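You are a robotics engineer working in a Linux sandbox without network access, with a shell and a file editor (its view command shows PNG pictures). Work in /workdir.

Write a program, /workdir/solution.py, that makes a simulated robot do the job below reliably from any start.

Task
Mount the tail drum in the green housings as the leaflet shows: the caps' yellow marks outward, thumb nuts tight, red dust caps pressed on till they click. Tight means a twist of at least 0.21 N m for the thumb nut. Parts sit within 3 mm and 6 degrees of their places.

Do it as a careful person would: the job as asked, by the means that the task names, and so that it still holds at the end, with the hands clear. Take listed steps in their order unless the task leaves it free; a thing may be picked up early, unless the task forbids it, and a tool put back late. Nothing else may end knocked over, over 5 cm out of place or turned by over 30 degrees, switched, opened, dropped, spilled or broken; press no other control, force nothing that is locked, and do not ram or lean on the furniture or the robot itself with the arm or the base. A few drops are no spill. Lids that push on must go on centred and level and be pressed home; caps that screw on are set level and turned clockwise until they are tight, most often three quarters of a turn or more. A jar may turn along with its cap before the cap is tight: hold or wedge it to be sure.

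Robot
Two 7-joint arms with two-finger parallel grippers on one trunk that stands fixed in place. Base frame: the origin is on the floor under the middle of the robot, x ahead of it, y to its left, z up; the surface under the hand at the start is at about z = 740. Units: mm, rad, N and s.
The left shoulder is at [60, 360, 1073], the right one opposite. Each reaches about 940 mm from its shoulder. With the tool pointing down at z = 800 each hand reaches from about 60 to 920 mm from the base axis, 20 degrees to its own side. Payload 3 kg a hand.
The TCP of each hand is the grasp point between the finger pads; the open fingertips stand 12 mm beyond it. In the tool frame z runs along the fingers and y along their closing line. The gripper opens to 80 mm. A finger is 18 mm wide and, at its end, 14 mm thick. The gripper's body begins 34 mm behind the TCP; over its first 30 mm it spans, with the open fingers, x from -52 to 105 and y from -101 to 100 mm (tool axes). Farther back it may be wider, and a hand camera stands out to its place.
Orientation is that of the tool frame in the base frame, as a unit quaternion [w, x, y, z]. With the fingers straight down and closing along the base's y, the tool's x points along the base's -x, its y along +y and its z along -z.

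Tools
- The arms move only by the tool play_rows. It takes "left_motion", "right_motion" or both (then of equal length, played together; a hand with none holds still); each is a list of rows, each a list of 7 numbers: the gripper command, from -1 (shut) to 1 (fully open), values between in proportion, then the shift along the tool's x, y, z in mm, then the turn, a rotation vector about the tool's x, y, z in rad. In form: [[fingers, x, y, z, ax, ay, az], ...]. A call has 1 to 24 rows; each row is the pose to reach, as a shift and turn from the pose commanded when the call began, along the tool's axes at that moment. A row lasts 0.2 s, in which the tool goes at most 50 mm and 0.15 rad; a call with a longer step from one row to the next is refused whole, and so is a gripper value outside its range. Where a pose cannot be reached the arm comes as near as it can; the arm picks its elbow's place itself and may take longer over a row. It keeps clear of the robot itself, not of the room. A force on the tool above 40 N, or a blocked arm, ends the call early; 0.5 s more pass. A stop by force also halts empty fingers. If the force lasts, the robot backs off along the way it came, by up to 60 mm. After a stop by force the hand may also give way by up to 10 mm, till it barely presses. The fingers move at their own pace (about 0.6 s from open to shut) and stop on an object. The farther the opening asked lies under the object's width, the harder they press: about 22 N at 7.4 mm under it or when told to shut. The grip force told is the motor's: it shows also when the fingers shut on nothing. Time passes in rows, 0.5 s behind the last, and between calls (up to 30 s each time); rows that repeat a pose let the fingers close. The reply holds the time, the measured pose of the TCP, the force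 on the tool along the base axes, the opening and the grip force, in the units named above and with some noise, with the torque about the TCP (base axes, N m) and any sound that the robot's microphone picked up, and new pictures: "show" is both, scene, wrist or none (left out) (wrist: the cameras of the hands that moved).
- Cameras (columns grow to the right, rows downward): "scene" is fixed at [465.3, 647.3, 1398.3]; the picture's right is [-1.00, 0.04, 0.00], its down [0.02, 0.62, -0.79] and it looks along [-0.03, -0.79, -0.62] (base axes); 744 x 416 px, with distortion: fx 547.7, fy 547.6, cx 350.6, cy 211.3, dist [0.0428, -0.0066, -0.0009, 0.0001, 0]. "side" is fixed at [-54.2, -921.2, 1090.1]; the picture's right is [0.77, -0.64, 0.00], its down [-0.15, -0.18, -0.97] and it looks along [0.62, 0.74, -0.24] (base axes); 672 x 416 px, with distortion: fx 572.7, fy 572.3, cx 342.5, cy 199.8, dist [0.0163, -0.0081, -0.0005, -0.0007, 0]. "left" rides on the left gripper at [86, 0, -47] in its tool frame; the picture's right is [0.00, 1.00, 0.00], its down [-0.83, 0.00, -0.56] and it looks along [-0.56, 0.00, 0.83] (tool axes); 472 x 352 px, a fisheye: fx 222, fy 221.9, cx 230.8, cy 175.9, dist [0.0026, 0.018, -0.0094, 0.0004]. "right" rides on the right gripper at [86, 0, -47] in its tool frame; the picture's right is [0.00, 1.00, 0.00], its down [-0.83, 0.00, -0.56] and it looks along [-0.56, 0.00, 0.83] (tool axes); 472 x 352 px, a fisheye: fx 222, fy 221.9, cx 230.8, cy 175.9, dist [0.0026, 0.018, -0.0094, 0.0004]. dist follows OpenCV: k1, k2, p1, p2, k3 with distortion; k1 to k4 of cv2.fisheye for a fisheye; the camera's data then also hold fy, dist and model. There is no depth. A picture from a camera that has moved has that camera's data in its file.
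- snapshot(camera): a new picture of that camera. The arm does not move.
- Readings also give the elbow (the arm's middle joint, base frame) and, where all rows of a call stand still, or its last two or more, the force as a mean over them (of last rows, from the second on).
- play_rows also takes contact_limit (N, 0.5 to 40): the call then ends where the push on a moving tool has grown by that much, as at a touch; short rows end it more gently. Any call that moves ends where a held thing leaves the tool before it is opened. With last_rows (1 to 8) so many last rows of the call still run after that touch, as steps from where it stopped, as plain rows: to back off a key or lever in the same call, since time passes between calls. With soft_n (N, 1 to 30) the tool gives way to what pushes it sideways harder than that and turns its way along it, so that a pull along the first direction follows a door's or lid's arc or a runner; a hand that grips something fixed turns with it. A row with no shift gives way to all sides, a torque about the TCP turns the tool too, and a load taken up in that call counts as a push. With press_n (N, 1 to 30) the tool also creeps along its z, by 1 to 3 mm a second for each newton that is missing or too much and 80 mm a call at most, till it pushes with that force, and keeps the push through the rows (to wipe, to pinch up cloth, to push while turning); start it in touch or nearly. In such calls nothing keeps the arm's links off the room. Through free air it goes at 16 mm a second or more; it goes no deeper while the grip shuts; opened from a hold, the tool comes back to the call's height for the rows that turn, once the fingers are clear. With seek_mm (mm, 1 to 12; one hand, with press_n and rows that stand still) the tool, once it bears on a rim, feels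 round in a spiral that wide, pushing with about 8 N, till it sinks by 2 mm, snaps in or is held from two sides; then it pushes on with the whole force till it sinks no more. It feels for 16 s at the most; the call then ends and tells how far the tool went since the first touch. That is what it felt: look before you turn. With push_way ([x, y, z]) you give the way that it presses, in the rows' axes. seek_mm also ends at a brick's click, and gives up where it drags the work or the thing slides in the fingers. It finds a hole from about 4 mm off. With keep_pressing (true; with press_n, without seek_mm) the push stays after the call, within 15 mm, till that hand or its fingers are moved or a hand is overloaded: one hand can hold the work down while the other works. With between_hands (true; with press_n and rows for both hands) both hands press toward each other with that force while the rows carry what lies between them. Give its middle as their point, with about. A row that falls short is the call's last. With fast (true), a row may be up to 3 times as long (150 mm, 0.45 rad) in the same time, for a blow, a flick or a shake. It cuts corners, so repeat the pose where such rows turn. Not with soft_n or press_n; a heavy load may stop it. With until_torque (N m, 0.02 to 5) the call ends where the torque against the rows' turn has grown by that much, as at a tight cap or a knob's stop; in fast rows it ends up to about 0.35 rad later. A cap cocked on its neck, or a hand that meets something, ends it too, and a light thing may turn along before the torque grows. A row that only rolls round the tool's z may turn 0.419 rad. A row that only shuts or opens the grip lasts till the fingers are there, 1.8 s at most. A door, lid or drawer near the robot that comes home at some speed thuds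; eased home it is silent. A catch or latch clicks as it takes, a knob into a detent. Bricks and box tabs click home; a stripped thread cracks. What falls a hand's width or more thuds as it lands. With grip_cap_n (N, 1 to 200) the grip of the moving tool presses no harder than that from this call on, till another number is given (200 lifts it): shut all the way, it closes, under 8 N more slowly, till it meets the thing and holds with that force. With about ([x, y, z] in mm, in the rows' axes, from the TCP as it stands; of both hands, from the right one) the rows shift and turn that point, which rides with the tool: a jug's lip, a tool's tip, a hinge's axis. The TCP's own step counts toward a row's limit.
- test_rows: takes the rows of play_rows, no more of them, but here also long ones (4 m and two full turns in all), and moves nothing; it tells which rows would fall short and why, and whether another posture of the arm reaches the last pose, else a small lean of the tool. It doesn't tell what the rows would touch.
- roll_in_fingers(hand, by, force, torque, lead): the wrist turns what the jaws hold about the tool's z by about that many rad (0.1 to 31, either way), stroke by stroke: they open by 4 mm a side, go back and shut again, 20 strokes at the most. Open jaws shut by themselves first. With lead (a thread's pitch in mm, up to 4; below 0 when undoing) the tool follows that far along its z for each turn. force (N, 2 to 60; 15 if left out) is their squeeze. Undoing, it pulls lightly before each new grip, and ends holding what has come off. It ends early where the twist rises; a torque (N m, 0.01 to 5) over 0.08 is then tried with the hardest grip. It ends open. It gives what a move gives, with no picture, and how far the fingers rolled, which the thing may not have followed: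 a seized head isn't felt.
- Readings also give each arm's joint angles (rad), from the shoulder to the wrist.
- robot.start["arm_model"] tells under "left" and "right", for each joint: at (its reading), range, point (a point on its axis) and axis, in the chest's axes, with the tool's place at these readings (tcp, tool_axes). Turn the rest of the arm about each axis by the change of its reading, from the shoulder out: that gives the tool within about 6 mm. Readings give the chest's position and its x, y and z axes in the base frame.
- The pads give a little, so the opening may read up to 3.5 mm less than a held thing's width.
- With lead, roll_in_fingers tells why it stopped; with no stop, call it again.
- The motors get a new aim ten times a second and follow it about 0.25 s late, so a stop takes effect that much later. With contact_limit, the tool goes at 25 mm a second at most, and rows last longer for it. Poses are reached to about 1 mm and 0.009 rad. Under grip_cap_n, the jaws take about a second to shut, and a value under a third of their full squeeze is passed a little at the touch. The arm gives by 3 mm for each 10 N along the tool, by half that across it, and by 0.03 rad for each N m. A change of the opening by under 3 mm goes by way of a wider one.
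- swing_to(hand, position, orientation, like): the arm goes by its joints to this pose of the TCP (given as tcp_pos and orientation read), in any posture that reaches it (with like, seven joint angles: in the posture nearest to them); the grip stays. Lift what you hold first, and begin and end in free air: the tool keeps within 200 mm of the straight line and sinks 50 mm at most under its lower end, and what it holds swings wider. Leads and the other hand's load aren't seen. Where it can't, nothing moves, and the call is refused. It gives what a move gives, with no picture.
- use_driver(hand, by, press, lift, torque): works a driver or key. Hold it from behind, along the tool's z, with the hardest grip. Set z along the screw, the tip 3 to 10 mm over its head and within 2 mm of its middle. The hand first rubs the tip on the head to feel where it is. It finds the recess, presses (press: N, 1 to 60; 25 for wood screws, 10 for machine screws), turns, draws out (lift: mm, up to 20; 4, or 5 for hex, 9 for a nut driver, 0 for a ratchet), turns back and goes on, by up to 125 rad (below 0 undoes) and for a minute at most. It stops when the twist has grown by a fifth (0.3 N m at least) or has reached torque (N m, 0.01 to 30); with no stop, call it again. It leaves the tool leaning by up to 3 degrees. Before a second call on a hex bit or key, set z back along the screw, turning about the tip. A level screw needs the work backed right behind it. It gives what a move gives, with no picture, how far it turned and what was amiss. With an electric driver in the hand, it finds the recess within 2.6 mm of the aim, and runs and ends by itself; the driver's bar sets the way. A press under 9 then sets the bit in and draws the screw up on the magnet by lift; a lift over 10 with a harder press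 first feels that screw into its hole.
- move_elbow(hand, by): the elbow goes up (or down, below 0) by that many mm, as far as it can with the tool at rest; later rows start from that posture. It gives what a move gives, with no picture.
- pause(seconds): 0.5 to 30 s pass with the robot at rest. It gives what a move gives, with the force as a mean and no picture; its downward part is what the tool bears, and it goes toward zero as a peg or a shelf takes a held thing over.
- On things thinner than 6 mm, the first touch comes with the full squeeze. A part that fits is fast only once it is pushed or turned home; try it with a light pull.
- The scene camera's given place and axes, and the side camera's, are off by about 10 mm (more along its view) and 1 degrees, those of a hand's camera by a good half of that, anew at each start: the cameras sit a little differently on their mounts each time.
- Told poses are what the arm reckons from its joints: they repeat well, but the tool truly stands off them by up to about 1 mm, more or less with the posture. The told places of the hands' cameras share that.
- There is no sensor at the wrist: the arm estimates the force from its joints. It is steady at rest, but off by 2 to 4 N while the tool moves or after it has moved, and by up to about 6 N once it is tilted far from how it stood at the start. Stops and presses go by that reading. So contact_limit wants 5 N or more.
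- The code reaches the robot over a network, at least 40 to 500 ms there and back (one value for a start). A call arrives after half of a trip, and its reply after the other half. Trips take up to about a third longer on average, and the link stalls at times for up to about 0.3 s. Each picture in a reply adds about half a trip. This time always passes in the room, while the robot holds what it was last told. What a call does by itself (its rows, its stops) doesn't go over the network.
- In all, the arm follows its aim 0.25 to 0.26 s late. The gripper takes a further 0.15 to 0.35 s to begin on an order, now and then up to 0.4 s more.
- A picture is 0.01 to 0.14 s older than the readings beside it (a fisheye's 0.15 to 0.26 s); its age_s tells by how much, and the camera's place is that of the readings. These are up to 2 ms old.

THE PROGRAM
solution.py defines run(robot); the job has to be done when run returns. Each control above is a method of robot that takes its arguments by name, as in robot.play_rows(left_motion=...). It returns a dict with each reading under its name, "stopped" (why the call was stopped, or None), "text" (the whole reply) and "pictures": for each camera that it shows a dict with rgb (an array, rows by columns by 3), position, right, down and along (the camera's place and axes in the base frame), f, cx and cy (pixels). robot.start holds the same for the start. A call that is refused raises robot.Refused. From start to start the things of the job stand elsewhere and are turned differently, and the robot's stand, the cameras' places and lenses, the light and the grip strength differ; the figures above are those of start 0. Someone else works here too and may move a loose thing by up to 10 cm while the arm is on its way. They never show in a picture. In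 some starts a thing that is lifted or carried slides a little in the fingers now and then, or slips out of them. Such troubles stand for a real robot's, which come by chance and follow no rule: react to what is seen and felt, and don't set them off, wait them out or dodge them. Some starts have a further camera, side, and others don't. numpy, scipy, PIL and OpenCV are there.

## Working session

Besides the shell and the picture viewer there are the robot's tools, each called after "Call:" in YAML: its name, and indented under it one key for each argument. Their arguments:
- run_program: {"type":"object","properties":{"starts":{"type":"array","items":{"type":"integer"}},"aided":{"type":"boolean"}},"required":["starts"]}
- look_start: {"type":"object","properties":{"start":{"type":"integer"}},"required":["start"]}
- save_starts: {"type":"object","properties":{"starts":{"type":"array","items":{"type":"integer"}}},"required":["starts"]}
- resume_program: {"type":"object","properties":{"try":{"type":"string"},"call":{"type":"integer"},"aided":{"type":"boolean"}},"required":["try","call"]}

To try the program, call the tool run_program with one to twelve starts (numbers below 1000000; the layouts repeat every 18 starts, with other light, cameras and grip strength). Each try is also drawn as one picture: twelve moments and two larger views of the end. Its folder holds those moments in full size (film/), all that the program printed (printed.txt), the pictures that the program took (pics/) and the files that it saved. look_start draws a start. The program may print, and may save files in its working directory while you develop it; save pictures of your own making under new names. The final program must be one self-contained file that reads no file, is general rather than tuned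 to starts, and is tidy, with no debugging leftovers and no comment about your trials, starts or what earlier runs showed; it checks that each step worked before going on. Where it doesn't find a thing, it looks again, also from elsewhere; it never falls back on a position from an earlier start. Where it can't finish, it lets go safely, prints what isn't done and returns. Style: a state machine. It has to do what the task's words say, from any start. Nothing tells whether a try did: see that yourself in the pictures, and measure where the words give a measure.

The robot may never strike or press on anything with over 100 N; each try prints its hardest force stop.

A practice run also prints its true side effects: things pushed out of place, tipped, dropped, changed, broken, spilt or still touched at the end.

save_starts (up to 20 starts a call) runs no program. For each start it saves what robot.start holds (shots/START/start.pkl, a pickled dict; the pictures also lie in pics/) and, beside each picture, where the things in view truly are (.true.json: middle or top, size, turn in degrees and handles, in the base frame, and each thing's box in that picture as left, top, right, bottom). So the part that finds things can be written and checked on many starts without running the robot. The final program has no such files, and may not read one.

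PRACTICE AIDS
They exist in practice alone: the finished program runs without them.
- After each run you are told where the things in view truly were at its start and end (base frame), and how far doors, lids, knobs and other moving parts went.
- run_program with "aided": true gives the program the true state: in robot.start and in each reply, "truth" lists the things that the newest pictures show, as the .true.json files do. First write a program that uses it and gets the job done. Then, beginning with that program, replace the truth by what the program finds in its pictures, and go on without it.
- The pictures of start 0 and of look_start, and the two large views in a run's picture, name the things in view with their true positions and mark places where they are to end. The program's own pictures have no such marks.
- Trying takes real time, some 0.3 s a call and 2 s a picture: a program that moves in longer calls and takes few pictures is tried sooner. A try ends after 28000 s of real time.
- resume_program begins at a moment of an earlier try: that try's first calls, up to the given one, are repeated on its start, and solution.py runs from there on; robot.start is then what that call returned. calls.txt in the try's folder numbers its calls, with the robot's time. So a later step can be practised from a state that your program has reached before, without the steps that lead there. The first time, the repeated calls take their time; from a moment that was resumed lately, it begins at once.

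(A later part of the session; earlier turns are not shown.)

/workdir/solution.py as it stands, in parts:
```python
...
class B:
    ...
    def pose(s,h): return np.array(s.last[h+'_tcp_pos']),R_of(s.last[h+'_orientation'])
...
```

View /workdir/v/a.png

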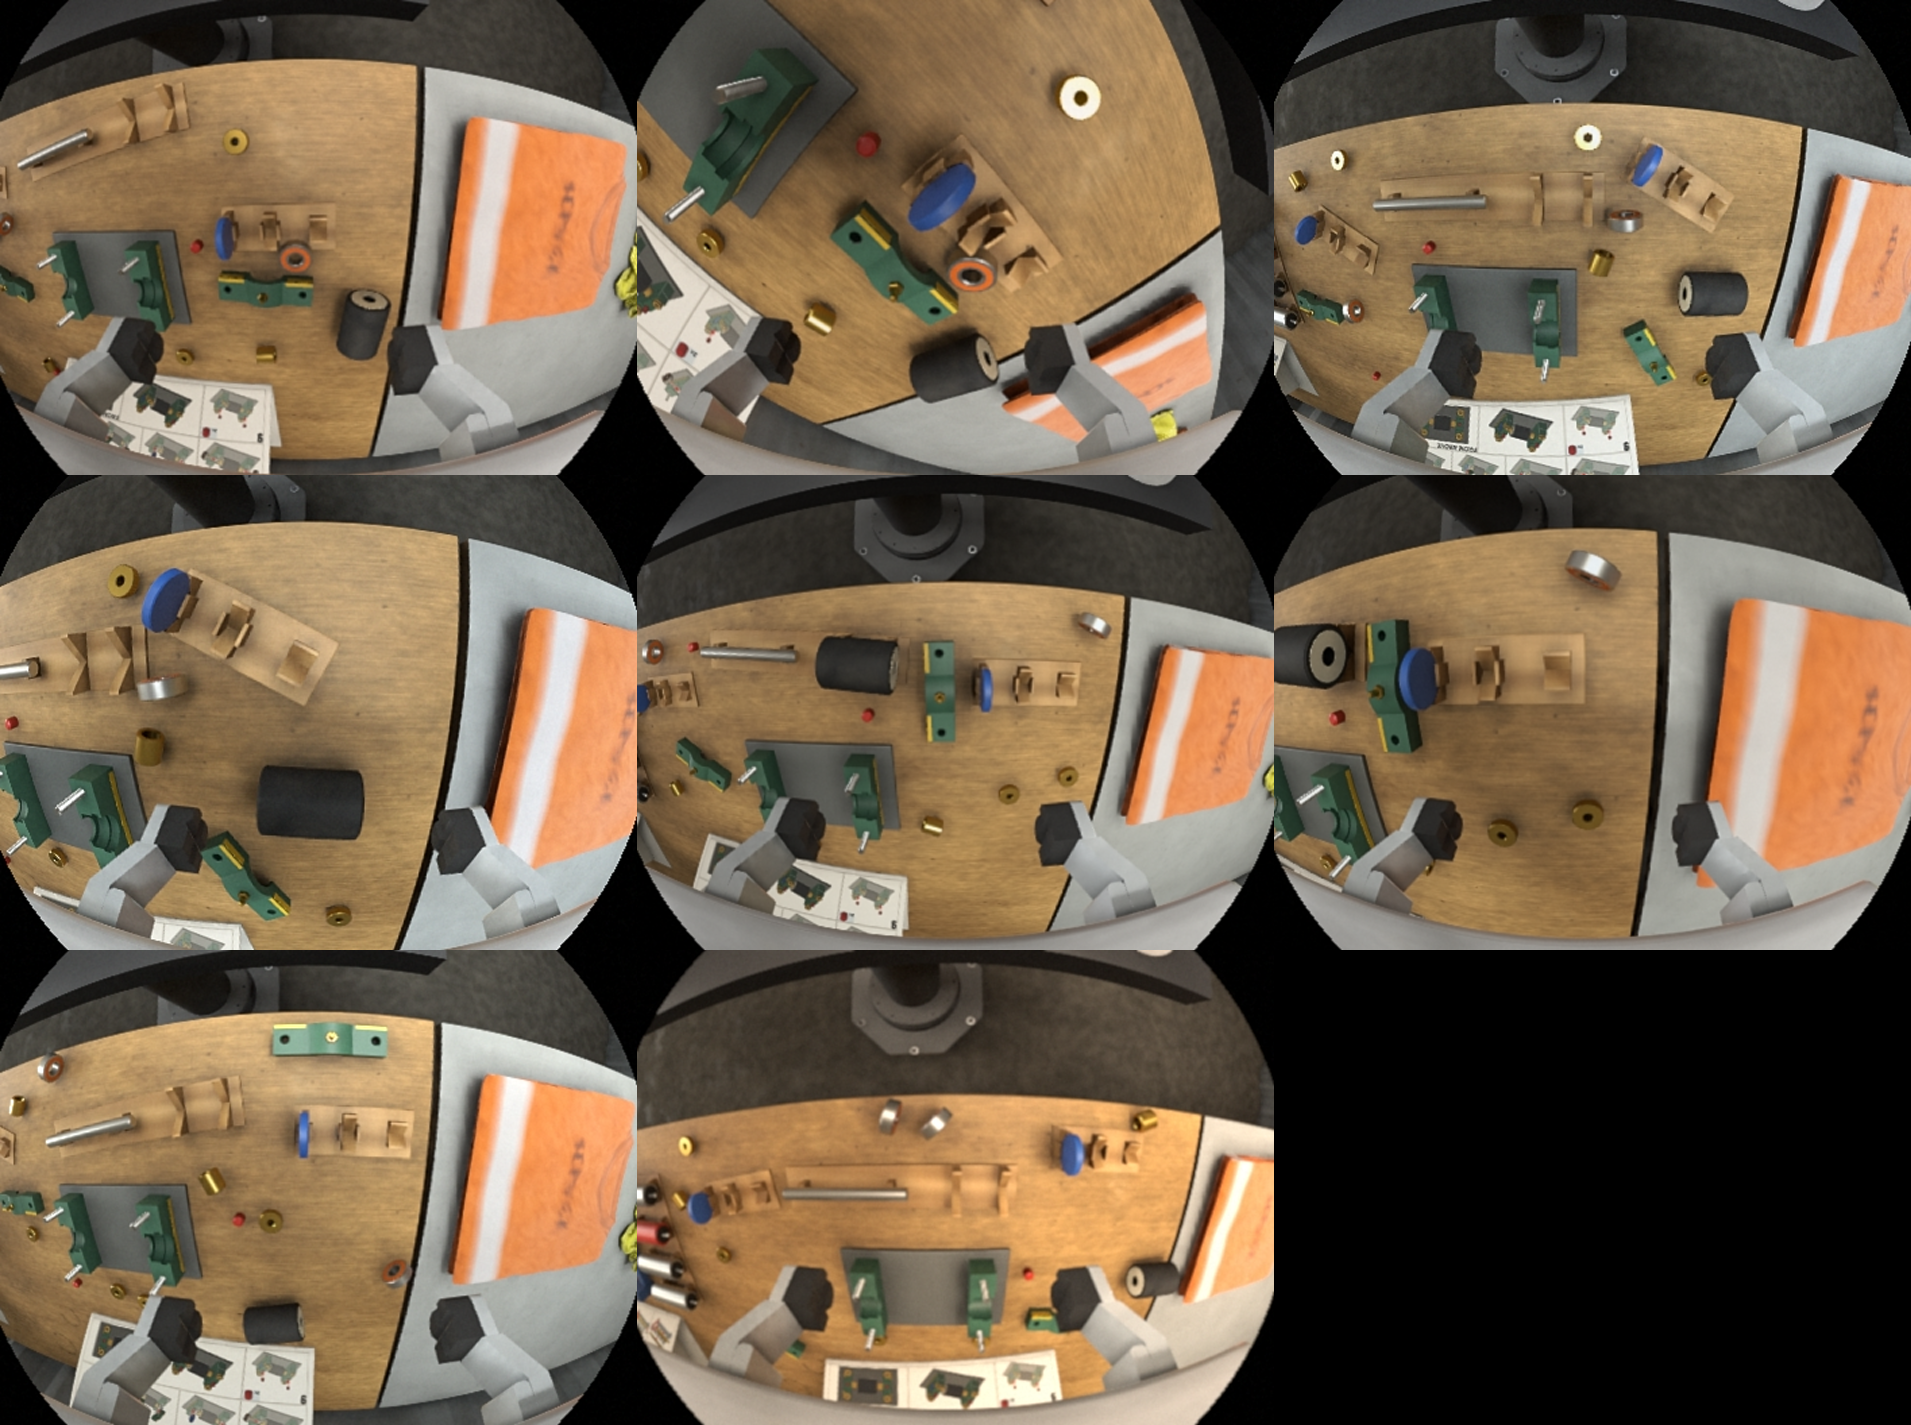

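```bash
cd /workdir; sed -i '/test_rows/d; /print({k:v for k,v in r.items() if k!=.truth.})/d' solution.py; tail -5 solution.py; mkdir -p src; cat > src/a_vision.py <<'E'
"""Mounts the conveyor tail drum in its housings with two arms and the hand cameras."""
import itertools
from dataclasses import dataclass, field

import cv2
import numpy as np
from scipy import ndimage
from scipy.optimize import least_squares
from scipy.spatial.transform import Rotation

DEG = np.pi / 180
EX, EY, EZ = np.eye(3)
HANDS = ("left", "right")
BENCH = 740.0


# ---------------------------------------------------------------- geometry

def unit(v):
    v = np.asarray(v, float)
    return v / (np.linalg.norm(v, axis=-1, keepdims=True) + 1e-12)


def norm(v):
    return float(np.linalg.norm(v))


def turn(rotvec):
    return cv2.Rodrigues(np.asarray(rotvec, float))[0]


def rotvec_of(matrix):
    return Rotation.from_matrix(matrix).as_rotvec()


def wrap(angle):
    return (angle + np.pi) % (2 * np.pi) - np.pi


def heading(v):
    return float(np.arctan2(v[1], v[0]))


def level(angle):
    return np.array([np.cos(angle), np.sin(angle), 0.0])


def turn_between(a, b):
    """The smallest rotation that takes direction a to direction b."""
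    axis = np.cross(a, b)
    return turn(unit(axis) * np.arctan2(norm(axis), np.dot(a, b)))


class Pose:
    """A rigid placement: rotation R and position p."""

    def __init__(self, p=(0, 0, 0), R=np.eye(3)):
        self.p, self.R = np.array(p, float), np.array(R, float)

    def __matmul__(self, other):
        return Pose(self.p + self.R @ other.p, self.R @ other.R)

    def __call__(self, points):
        return np.asarray(points, float) @ self.R.T + self.p

    @property
    def inv(self):
        return Pose(-self.R.T @ self.p, self.R.T)

    @property
    def axis(self):
        return self.R[:, 2]

    def shifted(self, by):
        return Pose(self.p + by, self.R)

    def nudged(self, step):
        """Shifted by step[:3] and turned by step[3:] about its own origin (outer axes)."""
        return Pose(self.p + step[:3], turn(step[3:]) @ self.R)

    @staticmethod
    def along(p, axis):
        """The pose with its z along the axis and its x level."""
        z = unit(axis)
        x = unit(np.cross(EZ, z)) if abs(z[2]) < 0.99 else unit(np.cross(EY, z))
        return Pose(p, np.column_stack([x, np.cross(z, x), z]))


# ---------------------------------------------------------------- pictures

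class View:
    """A fisheye picture of a hand camera, with the camera's told and corrected pose."""

    def __init__(self, picture, hand, mount_error, opening=80.0):
        self.hand, self.opening = hand, opening
        self.rgb = np.asarray(picture["rgb"], np.float32)
        u, _, vt = np.linalg.svd(np.array([picture[k] for k in ("right", "down", "along")]).T)
        self.told = Pose(picture["position"], u @ vt)
        self.pose = self.told @ mount_error
        self.focal = np.array([picture["f"], picture["fy"]])
        self.centre = np.array([picture["cx"], picture["cy"]])
        self.dist = np.array(picture["dist"], float)

    def _stretch(self, angle):
        a, k = angle * angle, self.dist
        return 1 + a * (k[0] + a * (k[1] + a * (k[2] + a * k[3])))

    def project(self, points):
        q = (np.asarray(points, float) - self.pose.p) @ self.pose.R
        radius = np.hypot(q[..., 0], q[..., 1]) + 1e-9
        angle = np.minimum(np.arctan2(radius, q[..., 2]), 1.45)
        return q[..., :2] * (angle * self._stretch(angle) / radius)[..., None] * self.focal + self.centre

    def rays(self, pixels):
        """Unit rays in the camera's own axes."""
        m = (np.asarray(pixels, float) - self.centre) / self.focal
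        radius = np.linalg.norm(m, axis=-1) + 1e-12
        angle = radius
        for _ in range(5):
            angle = radius / self._stretch(angle)
        return np.concatenate([m * (np.sin(angle) / radius)[..., None], np.cos(angle)[..., None]], -1)

    def inside(self, pixels, margin=3):
        rows, columns = self.rgb.shape[:2]
        u, v = pixels[..., 0], pixels[..., 1]
        return ((u > margin) & (u < columns - 1 - margin) & (v > margin) & (v < rows - 1 - margin)
                & (np.hypot(u - self.centre[0], v - self.centre[1]) < 1.03 * self.focal[0] - margin))


def sample(image, pixels, how=cv2.INTER_LINEAR):
    """The image's values at pixel positions of any shape."""
    shape = pixels.shape[:-1]
    flat = pixels.reshape(-1, 2).astype(np.float32)
    width = 1024
    padded = np.zeros((-(-max(len(flat), 1) // width) * width, 2), np.float32)
    padded[:len(flat)] = flat
    values = cv2.remap(image, padded.reshape(-1, width, 2), None, how, borderMode=cv2.BORDER_REPLICATE)
    return values.reshape(-1, *image.shape[2:])[:len(flat)].reshape(*shape, *image.shape[2:])


def on_plane(camera, rays, height):
    """Where rays (in the camera's axes) meet the level plane at this height."""
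    way = rays @ camera.R.T
    return camera.p + way * ((height - camera.p[2]) / np.minimum(way[..., 2], -1e-3))[..., None]
E
cat > cal1.py <<'E'
import pickle,sys,time
exec(open('src/a_vision.py').read())
np.set_printoptions(precision=2,suppress=True,linewidth=170)
CELL=0.7
def grain(view,grid):
    px=view.project(grid); rgb=sample(view.rgb,px,cv2.INTER_CUBIC).clip(0)+1
    grey=rgb.sum(2)
    fine=cv2.GaussianBlur(grey,(0,0),1.0)/cv2.GaussianBlur(grey,(0,0),4)-1
    soft=cv2.GaussianBlur(rgb,(0,0),2)
    rg=soft[...,0]/soft[...,1]; gb=soft[...,1]/soft[...,2]
    ok=(rg>1.05)&(rg<1.8)&(gb>1.2)&(gb<2.6)&(np.abs(fine)<0.08)&view.inside(px)&(np.linalg.norm(grid-view.pose.p,axis=-1)<280)
    ok=cv2.erode(ok.astype(np.uint8),np.ones((7,7)))
    return fine*ok,ok
def match(views,centre,height,reach):
    n,H=520,16
    ax=(np.arange(n)-n/2)*CELL
    grid=np.stack([*np.meshgrid(centre[0]+ax,centre[1]+ax),np.full((n,n),height)],-1)
    T=[grain(v,grid) for v in views]
    full=[cv2.boxFilter(t[1].astype(np.float32),-1,(2*H+1,2*H+1))>0.97 for t in T]
    tracks=[]
    for iy,ix in itertools.product(range(H+reach+1,n-H-reach-1,22),repeat=2):
        c=[k for k in range(len(views)) if full[k][iy,ix]]
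        if len(c)<2: continue
        P=grid[iy,ix]
        ref=min(c,key=lambda k:norm(views[k].pose.p-P))
        tp=T[ref][0][iy-H:iy+H+1,ix-H:ix+H+1]
        o=[(ref,P)]
        for k in c:
            if k==ref: continue
            r=cv2.matchTemplate(T[k][0][iy-H-reach:iy+H+reach+1,ix-H-reach:ix+H+reach+1],tp,cv2.TM_CCOEFF_NORMED)
            _,m,_,(x,y)=cv2.minMaxLoc(r)
            if m<0.55 or min(x,y)==0 or max(x,y)==2*reach: continue
            gq=np.array([r[y,x+1]-r[y,x-1],r[y+1,x]-r[y-1,x]])/2
            hxy=(r[y+1,x+1]+r[y-1,x-1]-r[y+1,x-1]-r[y-1,x+1])/4
            Hs=np.array([[r[y,x+1]+r[y,x-1]-2*m,hxy],[hxy,r[y+1,x]+r[y-1,x]-2*m]])
            d=-np.linalg.lstsq(Hs,gq,rcond=None)[0]
            if np.abs(d).max()>1: continue
            o.append((k,P+CELL*np.array([x-reach+d[0],y-reach+d[1],0])))
        if len(o)>1: tracks.append([(k,views[k].rays(views[k].project(p))) for k,p in o])
    return tracks
def solve(views,tracks,x0,zsig,free):
    pi=np.array([i for i,t in enumerate(tracks) for _ in t]); vi=np.array([k for t in tracks for k,_ in t]); rays=np.array([r for t in tracks for _,r in t])
    N=len(views); cnt=np.bincount(pi)
    def res(x):
        X=Pose(x[:3],turn(x[3:6]/100)); P=np.zeros((len(pi),2))
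        for k,v in enumerate(views):
            cam=v.told@X
            if free: cam=cam.nudged(x[7+6*k:13+6*k]*[1,1,1,.01,.01,.01])
            P[vi==k]=on_plane(cam,rays[vi==k],BENCH+x[6])[:,:2]
        M=np.stack([np.bincount(pi,P[:,0])/cnt,np.bincount(pi,P[:,1])/cnt],1)
        return np.concatenate([((P-M[pi])/(0.15 if free else 0.4)).ravel(),x[:6]/[8,8,8,1.5,1.5,1.5],[x[6]/zsig],(x[7:].reshape(-1,6)/([.3]*3+[.15]*3)).ravel()])
    x=np.concatenate([x0[:7],np.zeros(6*N if free else 0)])
    s=least_squares(res,x,loss='soft_l1' if not free else 'cauchy',f_scale=1.5,max_nfev=30)
    r=res(s.x)[:2*len(pi)].reshape(-1,2)
    return s.x,np.bincount(vi,minlength=N),np.median(np.abs(r))
def calib(views,zsig):
    x=np.zeros(7); c=np.mean([v.told([0,0,0]) for v in views],0)
    c=[450,260*np.sign(c[1])]
    for reach,free in ((30,0),(8,0),(4,1)):
        tr=match(views,c,BENCH+x[6],reach); x,n,med=solve(views,tr,x,zsig,free)
        for v in views: v.pose=v.told@Pose(x[:3],turn(x[3:6]/100))
    return x,n,med,tr
if __name__=='__main__':
  out={}
  for d in sys.argv[1:]:
    L=pickle.load(open(d+'/log.pkl','rb'))
    for h in HANDS:
        t=time.time()
        views=[View(l['pic'],h,Pose()) for l in L if l['cam']==h and l['tag']=='low']
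        x,n,med,tr=calib(views,0.02); x2,_,_=solve(views,tr,x,10,1)
        print(d,h,x[:6],n,'%.2f'%med,'free z %.2f'%x2[6],x2[:3]-x[:3],'%.1fs'%(time.time()-t))
        out[d,h]=x[:6]
  pickle.dump(out,open('v/cal.pkl','wb'))
E
python3 cal1.py runs/005_start*
```

```text
        both(b,{'left':(l,T),'right':(r,T)},'high')
    both(b,{'left':([450,260,920],DOWN),'right':([450,-260,920],DOWN)},'')
    for yaw,tilt,z in ((50,0,885),(0,20,900),(-40,0,870),(-90,-15,900),(-130,0,885),(-170,15,875)):
        both(b,{'left':([450,260,z],rz(yaw*D)@ry(tilt*D)@DOWN),'right':([450,-260,z],rz(-yaw*D)@ry(tilt*D)@DOWN)},'low')
    b.save()
runs/005_start0 left [ 2.94 -1.1   8.21 -0.05  0.34 -0.42] [74 41 53 53 61 80] 0.28 free z 136.34 [-2.72 42.86 73.3 ] 1.4s
runs/005_start0 right [ 0.18 -0.76  5.18 -0.26 -0.15 -0.65] [ 96 108 129  73  84 109] 0.25 free z 139.63 [-0.17 43.   79.41] 1.5s
runs/005_start1 left [  4.38   3.   -18.57  -0.45   0.22   0.27] [25 10 31 26 41 62] 0.20 free z 2.53 [-0.08  0.81  1.07] 1.1s
runs/005_start1 right [ 0.33 -2.77  1.38 -0.03  0.72 -0.  ] [ 62  40  82  47  51 100] 0.28 free z 136.29 [-0.21 44.13 81.19] 1.2s
runs/005_start2 left [ -0.18 -12.69 167.36  -0.99   0.66   0.13] [ 89  77 136  80 100 156] 0.02 free z 24.68 [  0.1    3.58 -36.94] 1.8s
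runs/005_start2 right [ 3.67 -2.49  2.6  -0.8   0.24  0.07] [ 89  65  84  65 100 128] 0.29 free z 139.81 [-3.59 45.03 80.08] 1.4s
runs/005_start3 left [14.42  4.83  4.95  0.61  0.12  0.35] [ 89 113  89  75  90 104] 0.28 free z 141.22 [-13.85  38.33  79.73] 1.3s
runs/005_start3 right [ 4.   -1.02  1.66 -1.35 -0.08 -0.89] [118 108 119  91 127 147] 0.30 free z 142.97 [-3.92 44.35 83.22] 1.7s
runs/005_start4 left [-2.55  0.5   3.92 -0.71 -0.64 -0.86] [108 100  91  84 114 116] 0.32 free z 144.42 [ 2.57 43.33 82.62] 1.5s
runs/005_start4 right [  0.03 -37.09 205.14  -0.18  -0.15  -0.13] [108 102 143  95 138 167] 0.01 free z 21.52 [  1.84  20.95 -55.1 ] 1.8s
runs/005_start5 left [ 4.14 -5.94 -4.65  0.71  0.43  0.23] [ 84  74 112  79  91 104] 0.36 free z 141.87 [-4.12 49.02 90.23] 1.5s
runs/005_start5 right [ 2.13 -1.24 -7.21 -0.51  0.54 -0.1 ] [ 96 105 145  99 116 143] 0.31 free z 133.26 [-2.12 41.59 85.92] 1.5s
runs/005_start6 left [  0.13 -36.72 203.1   -0.45  -0.16  -0.12] [109 103 159 100 121 161] 0.01 free z 1.42 [ -0.28   7.18 -19.28] 1.8s
runs/005_start6 right [  0.48 -35.93 200.14   1.08  -0.1    0.33] [143 133 145 120 153 167] 0.02 free z 25.96 [  0.2   19.89 -54.61] 1.9s
runs/005_start7 left [ 8.87  0.94 -3.58 -0.25 -0.51  0.33] [ 80  69  91  86 102 105] 0.23 free z 138.17 [-8.45 41.28 87.48] 1.3s
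runs/005_start7 right [ 1.56 -2.32 12.76  0.2  -0.01  0.24] [ 88  98 101  82  86 109] 0.37 free z 142.45 [-1.65 45.39 73.59] 1.6s
runs/005_start8 left [-1.55 -4.55  4.94 -0.02 -0.51  0.25] [101  93  78  52  75  82] 0.43 free z 143.50 [ 1.5  48.39 80.83] 1.4s
runs/005_start8 right [ 4.54 -0.5  -7.67  1.22 -1.22 -0.52] [ 87  69 119  96 103 125] 0.24 free z 123.86 [-3.81 38.08 80.32] 1.5s
```

Call:
run_program:
  starts: [9,10,11,12,13,14,15,16,17]
  aided: true

```text
start 9: the program ran to its end; ended at 29 s after 11 calls; force stops 0; side effects: none; picture: runs/006_start9/film.png
truly, at the start (base frame, mm): tail drum middle [525.0, 301.0, 768.0], turned 67.0 degrees; drum shaft middle [426.0, -72.0, 768.0], turned -91.0 degrees; brass spacer middle [645.0, 259.0, 753.0], turned -90.0 degrees; ball bearing middle [359.0, 343.0, 760.0], turned 174.0 degrees; end disc middle [410.0, 167.0, 780.0], turned -82.0 degrees; housing cap middle [528.0, 173.0, 763.0], turned 130.0 degrees; brass spacer middle [426.0, -438.0, 753.0], turned -142.0 degrees; ball bearing middle [428.0, -203.0, 760.0], turned -78.0 degrees; end disc middle [354.0, -371.0, 780.0], turned -103.0 degrees; housing cap middle [327.0, -170.0, 763.0], turned -174.0 degrees; dust cap middle [333.0, 256.0, 748.0], turned 103.0 degrees; thumb nut middle [674.0, 307.0, 747.0], turned -29.0 degrees; thumb nut middle [669.0, 126.0, 747.0], turned 61.0 degrees; dust cap middle [397.0, -401.0, 748.0], turned 88.0 degrees; thumb nut middle [606.0, -193.0, 747.0], turned 121.0 degrees; thumb nut middle [669.0, -184.0, 747.0], turned -83.0 degrees
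truly, at the end (base frame, mm): tail drum middle [525.0, 301.0, 768.0], turned 67.0 degrees; drum shaft middle [426.0, -72.0, 768.0], turned -91.0 degrees; brass spacer middle [645.0, 259.0, 753.0], turned -90.0 degrees; ball bearing middle [359.0, 343.0, 760.0], turned 174.0 degrees; end disc middle [410.0, 167.0, 780.0], turned -82.0 degrees; housing cap middle [528.0, 173.0, 763.0], turned 130.0 degrees; brass spacer middle [426.0, -438.0, 753.0], turned -142.0 degrees; ball bearing middle [428.0, -203.0, 760.0], turned -78.0 degrees; end disc middle [354.0, -371.0, 780.0], turned -103.0 degrees; housing cap middle [327.0, -170.0, 763.0], turned -174.0 degrees; dust cap middle [333.0, 256.0, 748.0], turned 103.0 degrees; thumb nut middle [674.0, 307.0, 747.0], turned -29.0 degrees; thumb nut middle [669.0, 126.0, 747.0], turned 61.0 degrees; dust cap middle [397.0, -401.0, 748.0], turned 88.0 degrees; thumb nut middle [606.0, -193.0, 747.0], turned 121.0 degrees; thumb nut middle [669.0, -184.0, 747.0], turned -83.0 degrees

start 10: the program ran to its end; ended at 28 s after 11 calls; force stops 0; side effects: none; picture: runs/006_start10/film.png
truly, at the start (base frame, mm): tail drum middle [411.0, 145.0, 786.0], turned -94.0 degrees; drum shaft middle [400.0, -15.0, 768.0], turned -94.0 degrees; brass spacer middle [372.0, 322.0, 753.0], turned 134.0 degrees; ball bearing middle [506.0, 360.0, 760.0], turned 104.0 degrees; end disc middle [400.0, 226.0, 780.0], turned -99.0 degrees; housing cap middle [608.0, 303.0, 763.0], turned 157.0 degrees; brass spacer middle [519.0, -358.0, 753.0], turned 7.0 degrees; ball bearing middle [494.0, -164.0, 760.0], turned -59.0 degrees; end disc middle [354.0, -294.0, 780.0], turned -92.0 degrees; housing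 cap middle [427.0, -366.0, 763.0], turned 95.0 degrees; dust cap middle [532.0, 236.0, 748.0], turned 140.0 degrees; thumb nut middle [347.0, 335.0, 747.0], turned -154.0 degrees; thumb nut middle [675.0, 186.0, 747.0], turned 138.0 degrees; dust cap middle [328.0, -39.0, 748.0], turned 122.0 degrees; thumb nut middle [604.0, -305.0, 747.0], turned 158.0 degrees; thumb nut middle [662.0, 5.0, 747.0], turned 102.0 degrees
truly, at the end (base frame, mm): tail drum middle [411.0, 145.0, 786.0], turned -94.0 degrees; drum shaft middle [400.0, -15.0, 768.0], turned -94.0 degrees; brass spacer middle [372.0, 322.0, 753.0], turned 134.0 degrees; ball bearing middle [506.0, 360.0, 760.0], turned 104.0 degrees; end disc middle [400.0, 226.0, 780.0], turned -99.0 degrees; housing cap middle [608.0, 303.0, 763.0], turned 157.0 degrees; brass spacer middle [519.0, -358.0, 753.0], turned 7.0 degrees; ball bearing middle [494.0, -164.0, 760.0], turned -59.0 degrees; end disc middle [354.0, -294.0, 780.0], turned -92.0 degrees; housing cap middle [427.0, -366.0, 763.0], turned 95.0 degrees; dust cap middle [532.0, 236.0, 748.0], turned 140.0 degrees; thumb nut middle [347.0, 335.0, 747.0], turned -154.0 degrees; thumb nut middle [675.0, 186.0, 747.0], turned 138.0 degrees; dust cap middle [328.0, -39.0, 748.0], turned 122.0 degrees; thumb nut middle [604.0, -305.0, 747.0], turned 158.0 degrees; thumb nut middle [662.0, 5.0, 747.0], turned 102.0 degrees

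start 11: the program ran to its end; ended at 33 s after 11 calls; force stops 0; side effects: none; picture: runs/006_start11/film.png
truly, at the start (base frame, mm): tail drum middle [411.0, 219.0, 768.0], turned -100.0 degrees; drum shaft middle [343.0, -162.0, 768.0], turned -87.0 degrees; brass spacer middle [602.0, 221.0, 753.0], turned -24.0 degrees; ball bearing middle [593.0, 129.0, 760.0], turned -105.0 degrees; end disc middle [353.0, 74.0, 780.0], turned -91.0 degrees; housing cap middle [487.0, 75.0, 763.0], turned 102.0 degrees; brass spacer middle [375.0, -301.0, 753.0], turned 37.0 degrees; ball bearing middle [285.0, -482.0, 760.0], turned 66.0 degrees; end disc middle [355.0, -442.0, 780.0], turned -92.0 degrees; housing cap middle [477.0, -403.0, 763.0], turned 166.0 degrees; dust cap middle [371.0, 228.0, 748.0], turned 84.0 degrees; thumb nut middle [350.0, 232.0, 747.0], turned -30.0 degrees; thumb nut middle [522.0, 225.0, 747.0], turned -144.0 degrees; dust cap middle [454.0, -271.0, 748.0], turned 44.0 degrees; thumb nut middle [627.0, -110.0, 747.0], turned -108.0 degrees; thumb nut middle [289.0, -327.0, 747.0], turned -131.0 degrees
truly, at the end (base frame, mm): tail drum middle [411.0, 219.0, 768.0], turned -100.0 degrees; drum shaft middle [343.0, -162.0, 768.0], turned -87.0 degrees; brass spacer middle [602.0, 221.0, 753.0], turned -24.0 degrees; ball bearing middle [593.0, 129.0, 760.0], turned -105.0 degrees; end disc middle [353.0, 74.0, 780.0], turned -91.0 degrees; housing cap middle [487.0, 75.0, 763.0], turned 102.0 degrees; brass spacer middle [375.0, -301.0, 753.0], turned 37.0 degrees; ball bearing middle [285.0, -482.0, 760.0], turned 66.0 degrees; end disc middle [355.0, -442.0, 780.0], turned -92.0 degrees; housing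 cap middle [477.0, -403.0, 763.0], turned 166.0 degrees; dust cap middle [371.0, 228.0, 748.0], turned 84.0 degrees; thumb nut middle [350.0, 232.0, 747.0], turned -30.0 degrees; thumb nut middle [522.0, 225.0, 747.0], turned -144.0 degrees; dust cap middle [454.0, -271.0, 748.0], turned 44.0 degrees; thumb nut middle [627.0, -110.0, 747.0], turned -108.0 degrees; thumb nut middle [289.0, -327.0, 747.0], turned -131.0 degrees

start 12: the program ran to its end; ended at 26 s after 11 calls; force stops 0; side effects: none; picture: runs/006_start12/film.png
truly, at the start (base frame, mm): tail drum middle [494.0, 183.0, 768.0], turned 123.0 degrees; drum shaft middle [338.0, -97.0, 768.0], turned -92.0 degrees; brass spacer middle [344.0, 341.0, 753.0], turned -25.0 degrees; ball bearing middle [484.0, 296.0, 760.0], turned -80.0 degrees; end disc middle [360.0, 195.0, 780.0], turned -90.0 degrees; housing cap middle [421.0, 289.0, 763.0], turned 180.0 degrees; brass spacer middle [631.0, -50.0, 753.0], turned -68.0 degrees; ball bearing middle [531.0, -403.0, 760.0], turned -4.0 degrees; end disc middle [341.0, -335.0, 780.0], turned -95.0 degrees; housing cap middle [498.0, -238.0, 763.0], turned -27.0 degrees; dust cap middle [450.0, 112.0, 748.0], turned 75.0 degrees; thumb nut middle [573.0, 202.0, 747.0], turned -38.0 degrees; thumb nut middle [283.0, 180.0, 747.0], turned -19.0 degrees; dust cap middle [416.0, -202.0, 748.0], turned 159.0 degrees; thumb nut middle [264.0, -171.0, 747.0], turned 179.0 degrees; thumb nut middle [650.0, -285.0, 747.0], turned -134.0 degrees
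truly, at the end (base frame, mm): tail drum middle [494.0, 183.0, 768.0], turned 123.0 degrees; drum shaft middle [338.0, -97.0, 768.0], turned -92.0 degrees; brass spacer middle [344.0, 341.0, 753.0], turned -25.0 degrees; ball bearing middle [484.0, 296.0, 760.0], turned -80.0 degrees; end disc middle [360.0, 195.0, 780.0], turned -90.0 degrees; housing cap middle [421.0, 289.0, 763.0], turned 180.0 degrees; brass spacer middle [631.0, -50.0, 753.0], turned -68.0 degrees; ball bearing middle [531.0, -403.0, 760.0], turned -4.0 degrees; end disc middle [341.0, -335.0, 780.0], turned -95.0 degrees; housing cap middle [498.0, -238.0, 763.0], turned -27.0 degrees; dust cap middle [450.0, 112.0, 748.0], turned 75.0 degrees; thumb nut middle [573.0, 202.0, 747.0], turned -38.0 degrees; thumb nut middle [283.0, 180.0, 747.0], turned -19.0 degrees; dust cap middle [416.0, -202.0, 748.0], turned 159.0 degrees; thumb nut middle [264.0, -171.0, 747.0], turned 179.0 degrees; thumb nut middle [650.0, -285.0, 747.0], turned -134.0 degrees

start 13: the program ran to its end; ended at 32 s after 11 calls; force stops 0; side effects: none; picture: runs/006_start13/film.png
truly, at the start (base frame, mm): tail drum middle [461.0, 111.0, 786.0], turned -85.0 degrees; drum shaft middle [474.0, -48.0, 768.0], turned -85.0 degrees; brass spacer middle [665.0, 331.0, 753.0], turned -43.0 degrees; ball bearing middle [452.0, 381.0, 760.0], turned -17.0 degrees; end disc middle [463.0, 243.0, 780.0], turned -101.0 degrees; housing cap middle [640.0, 207.0, 763.0], turned 89.0 degrees; brass spacer middle [390.0, -82.0, 753.0], turned 1.0 degrees; ball bearing middle [585.0, -313.0, 760.0], turned 102.0 degrees; end disc middle [485.0, -352.0, 780.0], turned -66.0 degrees; housing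 cap middle [604.0, -171.0, 763.0], turned -20.0 degrees; dust cap middle [593.0, 379.0, 748.0], turned -32.0 degrees; thumb nut middle [782.0, 247.0, 747.0], turned 48.0 degrees; thumb nut middle [724.0, 96.0, 747.0], turned 142.0 degrees; dust cap middle [468.0, -194.0, 748.0], turned -54.0 degrees; thumb nut middle [602.0, -266.0, 747.0], turned 1.0 degrees; thumb nut middle [674.0, -200.0, 747.0], turned 176.0 degrees
truly, at the end (base frame, mm): tail drum middle [461.0, 111.0, 786.0], turned -85.0 degrees; drum shaft middle [474.0, -48.0, 768.0], turned -85.0 degrees; brass spacer middle [665.0, 331.0, 753.0], turned -43.0 degrees; ball bearing middle [452.0, 381.0, 760.0], turned -17.0 degrees; end disc middle [463.0, 243.0, 780.0], turned -101.0 degrees; housing cap middle [640.0, 207.0, 763.0], turned 89.0 degrees; brass spacer middle [390.0, -82.0, 753.0], turned 1.0 degrees; ball bearing middle [585.0, -313.0, 760.0], turned 102.0 degrees; end disc middle [485.0, -352.0, 780.0], turned -66.0 degrees; housing cap middle [604.0, -171.0, 763.0], turned -20.0 degrees; dust cap middle [593.0, 379.0, 748.0], turned -32.0 degrees; thumb nut middle [782.0, 247.0, 747.0], turned 48.0 degrees; thumb nut middle [724.0, 96.0, 747.0], turned 142.0 degrees; dust cap middle [468.0, -194.0, 748.0], turned -54.0 degrees; thumb nut middle [602.0, -266.0, 747.0], turned 1.0 degrees; thumb nut middle [674.0, -200.0, 747.0], turned 176.0 degrees

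start 14: the program ran to its end; ended at 34 s after 11 calls; force stops 0; side effects: none; picture: runs/006_start14/film.png
truly, at the start (base frame, mm): tail drum middle [367.0, 45.0, 786.0], turned -84.0 degrees; drum shaft middle [383.0, -114.0, 768.0], turned -84.0 degrees; brass spacer middle [548.0, 262.0, 753.0], turned -178.0 degrees; ball bearing middle [413.0, 237.0, 760.0], turned -28.0 degrees; end disc middle [348.0, 139.0, 780.0], turned -91.0 degrees; housing cap middle [528.0, 141.0, 763.0], turned -109.0 degrees; brass spacer middle [536.0, -454.0, 753.0], turned -149.0 degrees; ball bearing middle [287.0, -36.0, 760.0], turned 111.0 degrees; end disc middle [350.0, -349.0, 780.0], turned -100.0 degrees; housing cap middle [500.0, -318.0, 763.0], turned 68.0 degrees; dust cap middle [611.0, 56.0, 748.0], turned 16.0 degrees; thumb nut middle [291.0, 65.0, 747.0], turned 154.0 degrees; thumb nut middle [329.0, 303.0, 747.0], turned -129.0 degrees; dust cap middle [272.0, -78.0, 748.0], turned -107.0 degrees; thumb nut middle [337.0, -418.0, 747.0], turned -61.0 degrees; thumb nut middle [281.0, -254.0, 747.0], turned -18.0 degrees
truly, at the end (base frame, mm): tail drum middle [367.0, 45.0, 786.0], turned -84.0 degrees; drum shaft middle [383.0, -114.0, 768.0], turned -84.0 degrees; brass spacer middle [548.0, 262.0, 753.0], turned -178.0 degrees; ball bearing middle [413.0, 237.0, 760.0], turned -28.0 degrees; end disc middle [348.0, 139.0, 780.0], turned -91.0 degrees; housing cap middle [528.0, 141.0, 763.0], turned -109.0 degrees; brass spacer middle [536.0, -454.0, 753.0], turned -149.0 degrees; ball bearing middle [287.0, -36.0, 760.0], turned 111.0 degrees; end disc middle [350.0, -349.0, 780.0], turned -100.0 degrees; housing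 cap middle [500.0, -318.0, 763.0], turned 68.0 degrees; dust cap middle [611.0, 56.0, 748.0], turned 16.0 degrees; thumb nut middle [291.0, 65.0, 747.0], turned 154.0 degrees; thumb nut middle [329.0, 303.0, 747.0], turned -129.0 degrees; dust cap middle [272.0, -78.0, 748.0], turned -107.0 degrees; thumb nut middle [337.0, -418.0, 747.0], turned -61.0 degrees; thumb nut middle [281.0, -254.0, 747.0], turned -18.0 degrees

start 15: the program ran to its end; ended at 26 s after 11 calls; force stops 0; side effects: none; picture: runs/006_start15/film.png
truly, at the start (base frame, mm): tail drum middle [551.0, 322.0, 768.0], turned -71.0 degrees; drum shaft middle [337.0, -3.0, 768.0], turned -78.0 degrees; brass spacer middle [283.0, 304.0, 753.0], turned 82.0 degrees; ball bearing middle [481.0, 291.0, 760.0], turned -146.0 degrees; end disc middle [372.0, 253.0, 780.0], turned -93.0 degrees; housing cap middle [574.0, 232.0, 763.0], turned -83.0 degrees; brass spacer middle [459.0, -297.0, 753.0], turned 52.0 degrees; ball bearing middle [462.0, -173.0, 760.0], turned -174.0 degrees; end disc middle [351.0, -256.0, 780.0], turned -71.0 degrees; housing cap middle [622.0, -238.0, 763.0], turned 111.0 degrees; dust cap middle [535.0, 430.0, 748.0], turned -71.0 degrees; thumb nut middle [339.0, 467.0, 747.0], turned -176.0 degrees; thumb nut middle [445.0, 265.0, 747.0], turned -63.0 degrees; dust cap middle [410.0, -38.0, 748.0], turned -43.0 degrees; thumb nut middle [510.0, -102.0, 747.0], turned 137.0 degrees; thumb nut middle [614.0, -146.0, 747.0], turned 95.0 degrees
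truly, at the end (base frame, mm): tail drum middle [551.0, 322.0, 768.0], turned -71.0 degrees; drum shaft middle [337.0, -3.0, 768.0], turned -78.0 degrees; brass spacer middle [283.0, 304.0, 753.0], turned 82.0 degrees; ball bearing middle [481.0, 291.0, 760.0], turned -146.0 degrees; end disc middle [372.0, 253.0, 780.0], turned -93.0 degrees; housing cap middle [574.0, 232.0, 763.0], turned -83.0 degrees; brass spacer middle [459.0, -297.0, 753.0], turned 52.0 degrees; ball bearing middle [462.0, -173.0, 760.0], turned -174.0 degrees; end disc middle [351.0, -256.0, 780.0], turned -71.0 degrees; housing cap middle [622.0, -238.0, 763.0], turned 111.0 degrees; dust cap middle [535.0, 430.0, 748.0], turned -71.0 degrees; thumb nut middle [339.0, 467.0, 747.0], turned -176.0 degrees; thumb nut middle [445.0, 265.0, 747.0], turned -63.0 degrees; dust cap middle [410.0, -38.0, 748.0], turned -43.0 degrees; thumb nut middle [510.0, -102.0, 747.0], turned 137.0 degrees; thumb nut middle [614.0, -146.0, 747.0], turned 95.0 degrees

start 16: the program ran to its end; ended at 29 s after 11 calls; force stops 0; side effects: none; picture: runs/006_start16/film.png
truly, at the start (base frame, mm): tail drum middle [380.0, 129.0, 786.0], turned -91.0 degrees; drum shaft middle [377.0, -31.0, 768.0], turned -91.0 degrees; brass spacer middle [343.0, 376.0, 753.0], turned -45.0 degrees; ball bearing middle [522.0, 284.0, 760.0], turned -151.0 degrees; end disc middle [430.0, 277.0, 780.0], turned -79.0 degrees; housing cap middle [577.0, 374.0, 763.0], turned 46.0 degrees; brass spacer middle [542.0, -345.0, 753.0], turned -28.0 degrees; ball bearing middle [366.0, -181.0, 760.0], turned 12.0 degrees; end disc middle [521.0, -265.0, 780.0], turned -66.0 degrees; housing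 cap middle [680.0, -302.0, 763.0], turned 81.0 degrees; dust cap middle [467.0, -10.0, 748.0], turned -7.0 degrees; thumb nut middle [667.0, 144.0, 747.0], turned -64.0 degrees; thumb nut middle [565.0, 178.0, 747.0], turned -21.0 degrees; dust cap middle [708.0, 70.0, 748.0], turned 132.0 degrees; thumb nut middle [417.0, -344.0, 747.0], turned 91.0 degrees; thumb nut middle [721.0, -223.0, 747.0], turned -65.0 degrees
truly, at the end (base frame, mm): tail drum middle [380.0, 129.0, 786.0], turned -91.0 degrees; drum shaft middle [377.0, -31.0, 768.0], turned -91.0 degrees; brass spacer middle [343.0, 376.0, 753.0], turned -45.0 degrees; ball bearing middle [522.0, 284.0, 760.0], turned -151.0 degrees; end disc middle [430.0, 277.0, 780.0], turned -79.0 degrees; housing cap middle [577.0, 374.0, 763.0], turned 46.0 degrees; brass spacer middle [542.0, -345.0, 753.0], turned -28.0 degrees; ball bearing middle [366.0, -181.0, 760.0], turned 12.0 degrees; end disc middle [521.0, -265.0, 780.0], turned -66.0 degrees; housing cap middle [680.0, -302.0, 763.0], turned 81.0 degrees; dust cap middle [467.0, -10.0, 748.0], turned -7.0 degrees; thumb nut middle [667.0, 144.0, 747.0], turned -64.0 degrees; thumb nut middle [565.0, 178.0, 747.0], turned -21.0 degrees; dust cap middle [708.0, 70.0, 748.0], turned 132.0 degrees; thumb nut middle [417.0, -344.0, 747.0], turned 91.0 degrees; thumb nut middle [721.0, -223.0, 747.0], turned -65.0 degrees

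start 17: the program ran to its end; ended at 27 s after 11 calls; force stops 0; side effects: none; picture: runs/006_start17/film.png
truly, at the start (base frame, mm): tail drum middle [530.0, 129.0, 786.0], turned -92.0 degrees; drum shaft middle [525.0, -31.0, 768.0], turned -92.0 degrees; brass spacer middle [567.0, 249.0, 753.0], turned 178.0 degrees; ball bearing middle [438.0, 133.0, 760.0], turned 55.0 degrees; end disc middle [499.0, 212.0, 780.0], turned -95.0 degrees; housing cap middle [760.0, 329.0, 763.0], turned -40.0 degrees; brass spacer middle [654.0, -154.0, 753.0], turned -35.0 degrees; ball bearing middle [469.0, -258.0, 760.0], turned 175.0 degrees; end disc middle [498.0, -343.0, 780.0], turned -96.0 degrees; housing cap middle [843.0, -293.0, 763.0], turned -69.0 degrees; dust cap middle [600.0, 382.0, 748.0], turned -75.0 degrees; thumb nut middle [609.0, 328.0, 747.0], turned 98.0 degrees; thumb nut middle [424.0, 254.0, 747.0], turned -149.0 degrees; dust cap middle [517.0, -192.0, 748.0], turned -31.0 degrees; thumb nut middle [600.0, -171.0, 747.0], turned 14.0 degrees; thumb nut middle [653.0, -292.0, 747.0], turned 132.0 degrees
truly, at the end (base frame, mm): tail drum middle [530.0, 129.0, 786.0], turned -92.0 degrees; drum shaft middle [525.0, -31.0, 768.0], turned -92.0 degrees; brass spacer middle [567.0, 249.0, 753.0], turned 178.0 degrees; ball bearing middle [438.0, 133.0, 760.0], turned 55.0 degrees; end disc middle [499.0, 212.0, 780.0], turned -95.0 degrees; housing cap middle [760.0, 329.0, 763.0], turned -40.0 degrees; brass spacer middle [654.0, -154.0, 753.0], turned -35.0 degrees; ball bearing middle [469.0, -258.0, 760.0], turned 175.0 degrees; end disc middle [498.0, -343.0, 780.0], turned -96.0 degrees; housing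 cap middle [843.0, -293.0, 763.0], turned -69.0 degrees; dust cap middle [600.0, 382.0, 748.0], turned -75.0 degrees; thumb nut middle [609.0, 328.0, 747.0], turned 98.0 degrees; thumb nut middle [424.0, 254.0, 747.0], turned -149.0 degrees; dust cap middle [517.0, -192.0, 748.0], turned -31.0 degrees; thumb nut middle [600.0, -171.0, 747.0], turned 14.0 degrees; thumb nut middle [653.0, -292.0, 747.0], turned 132.0 degrees
```

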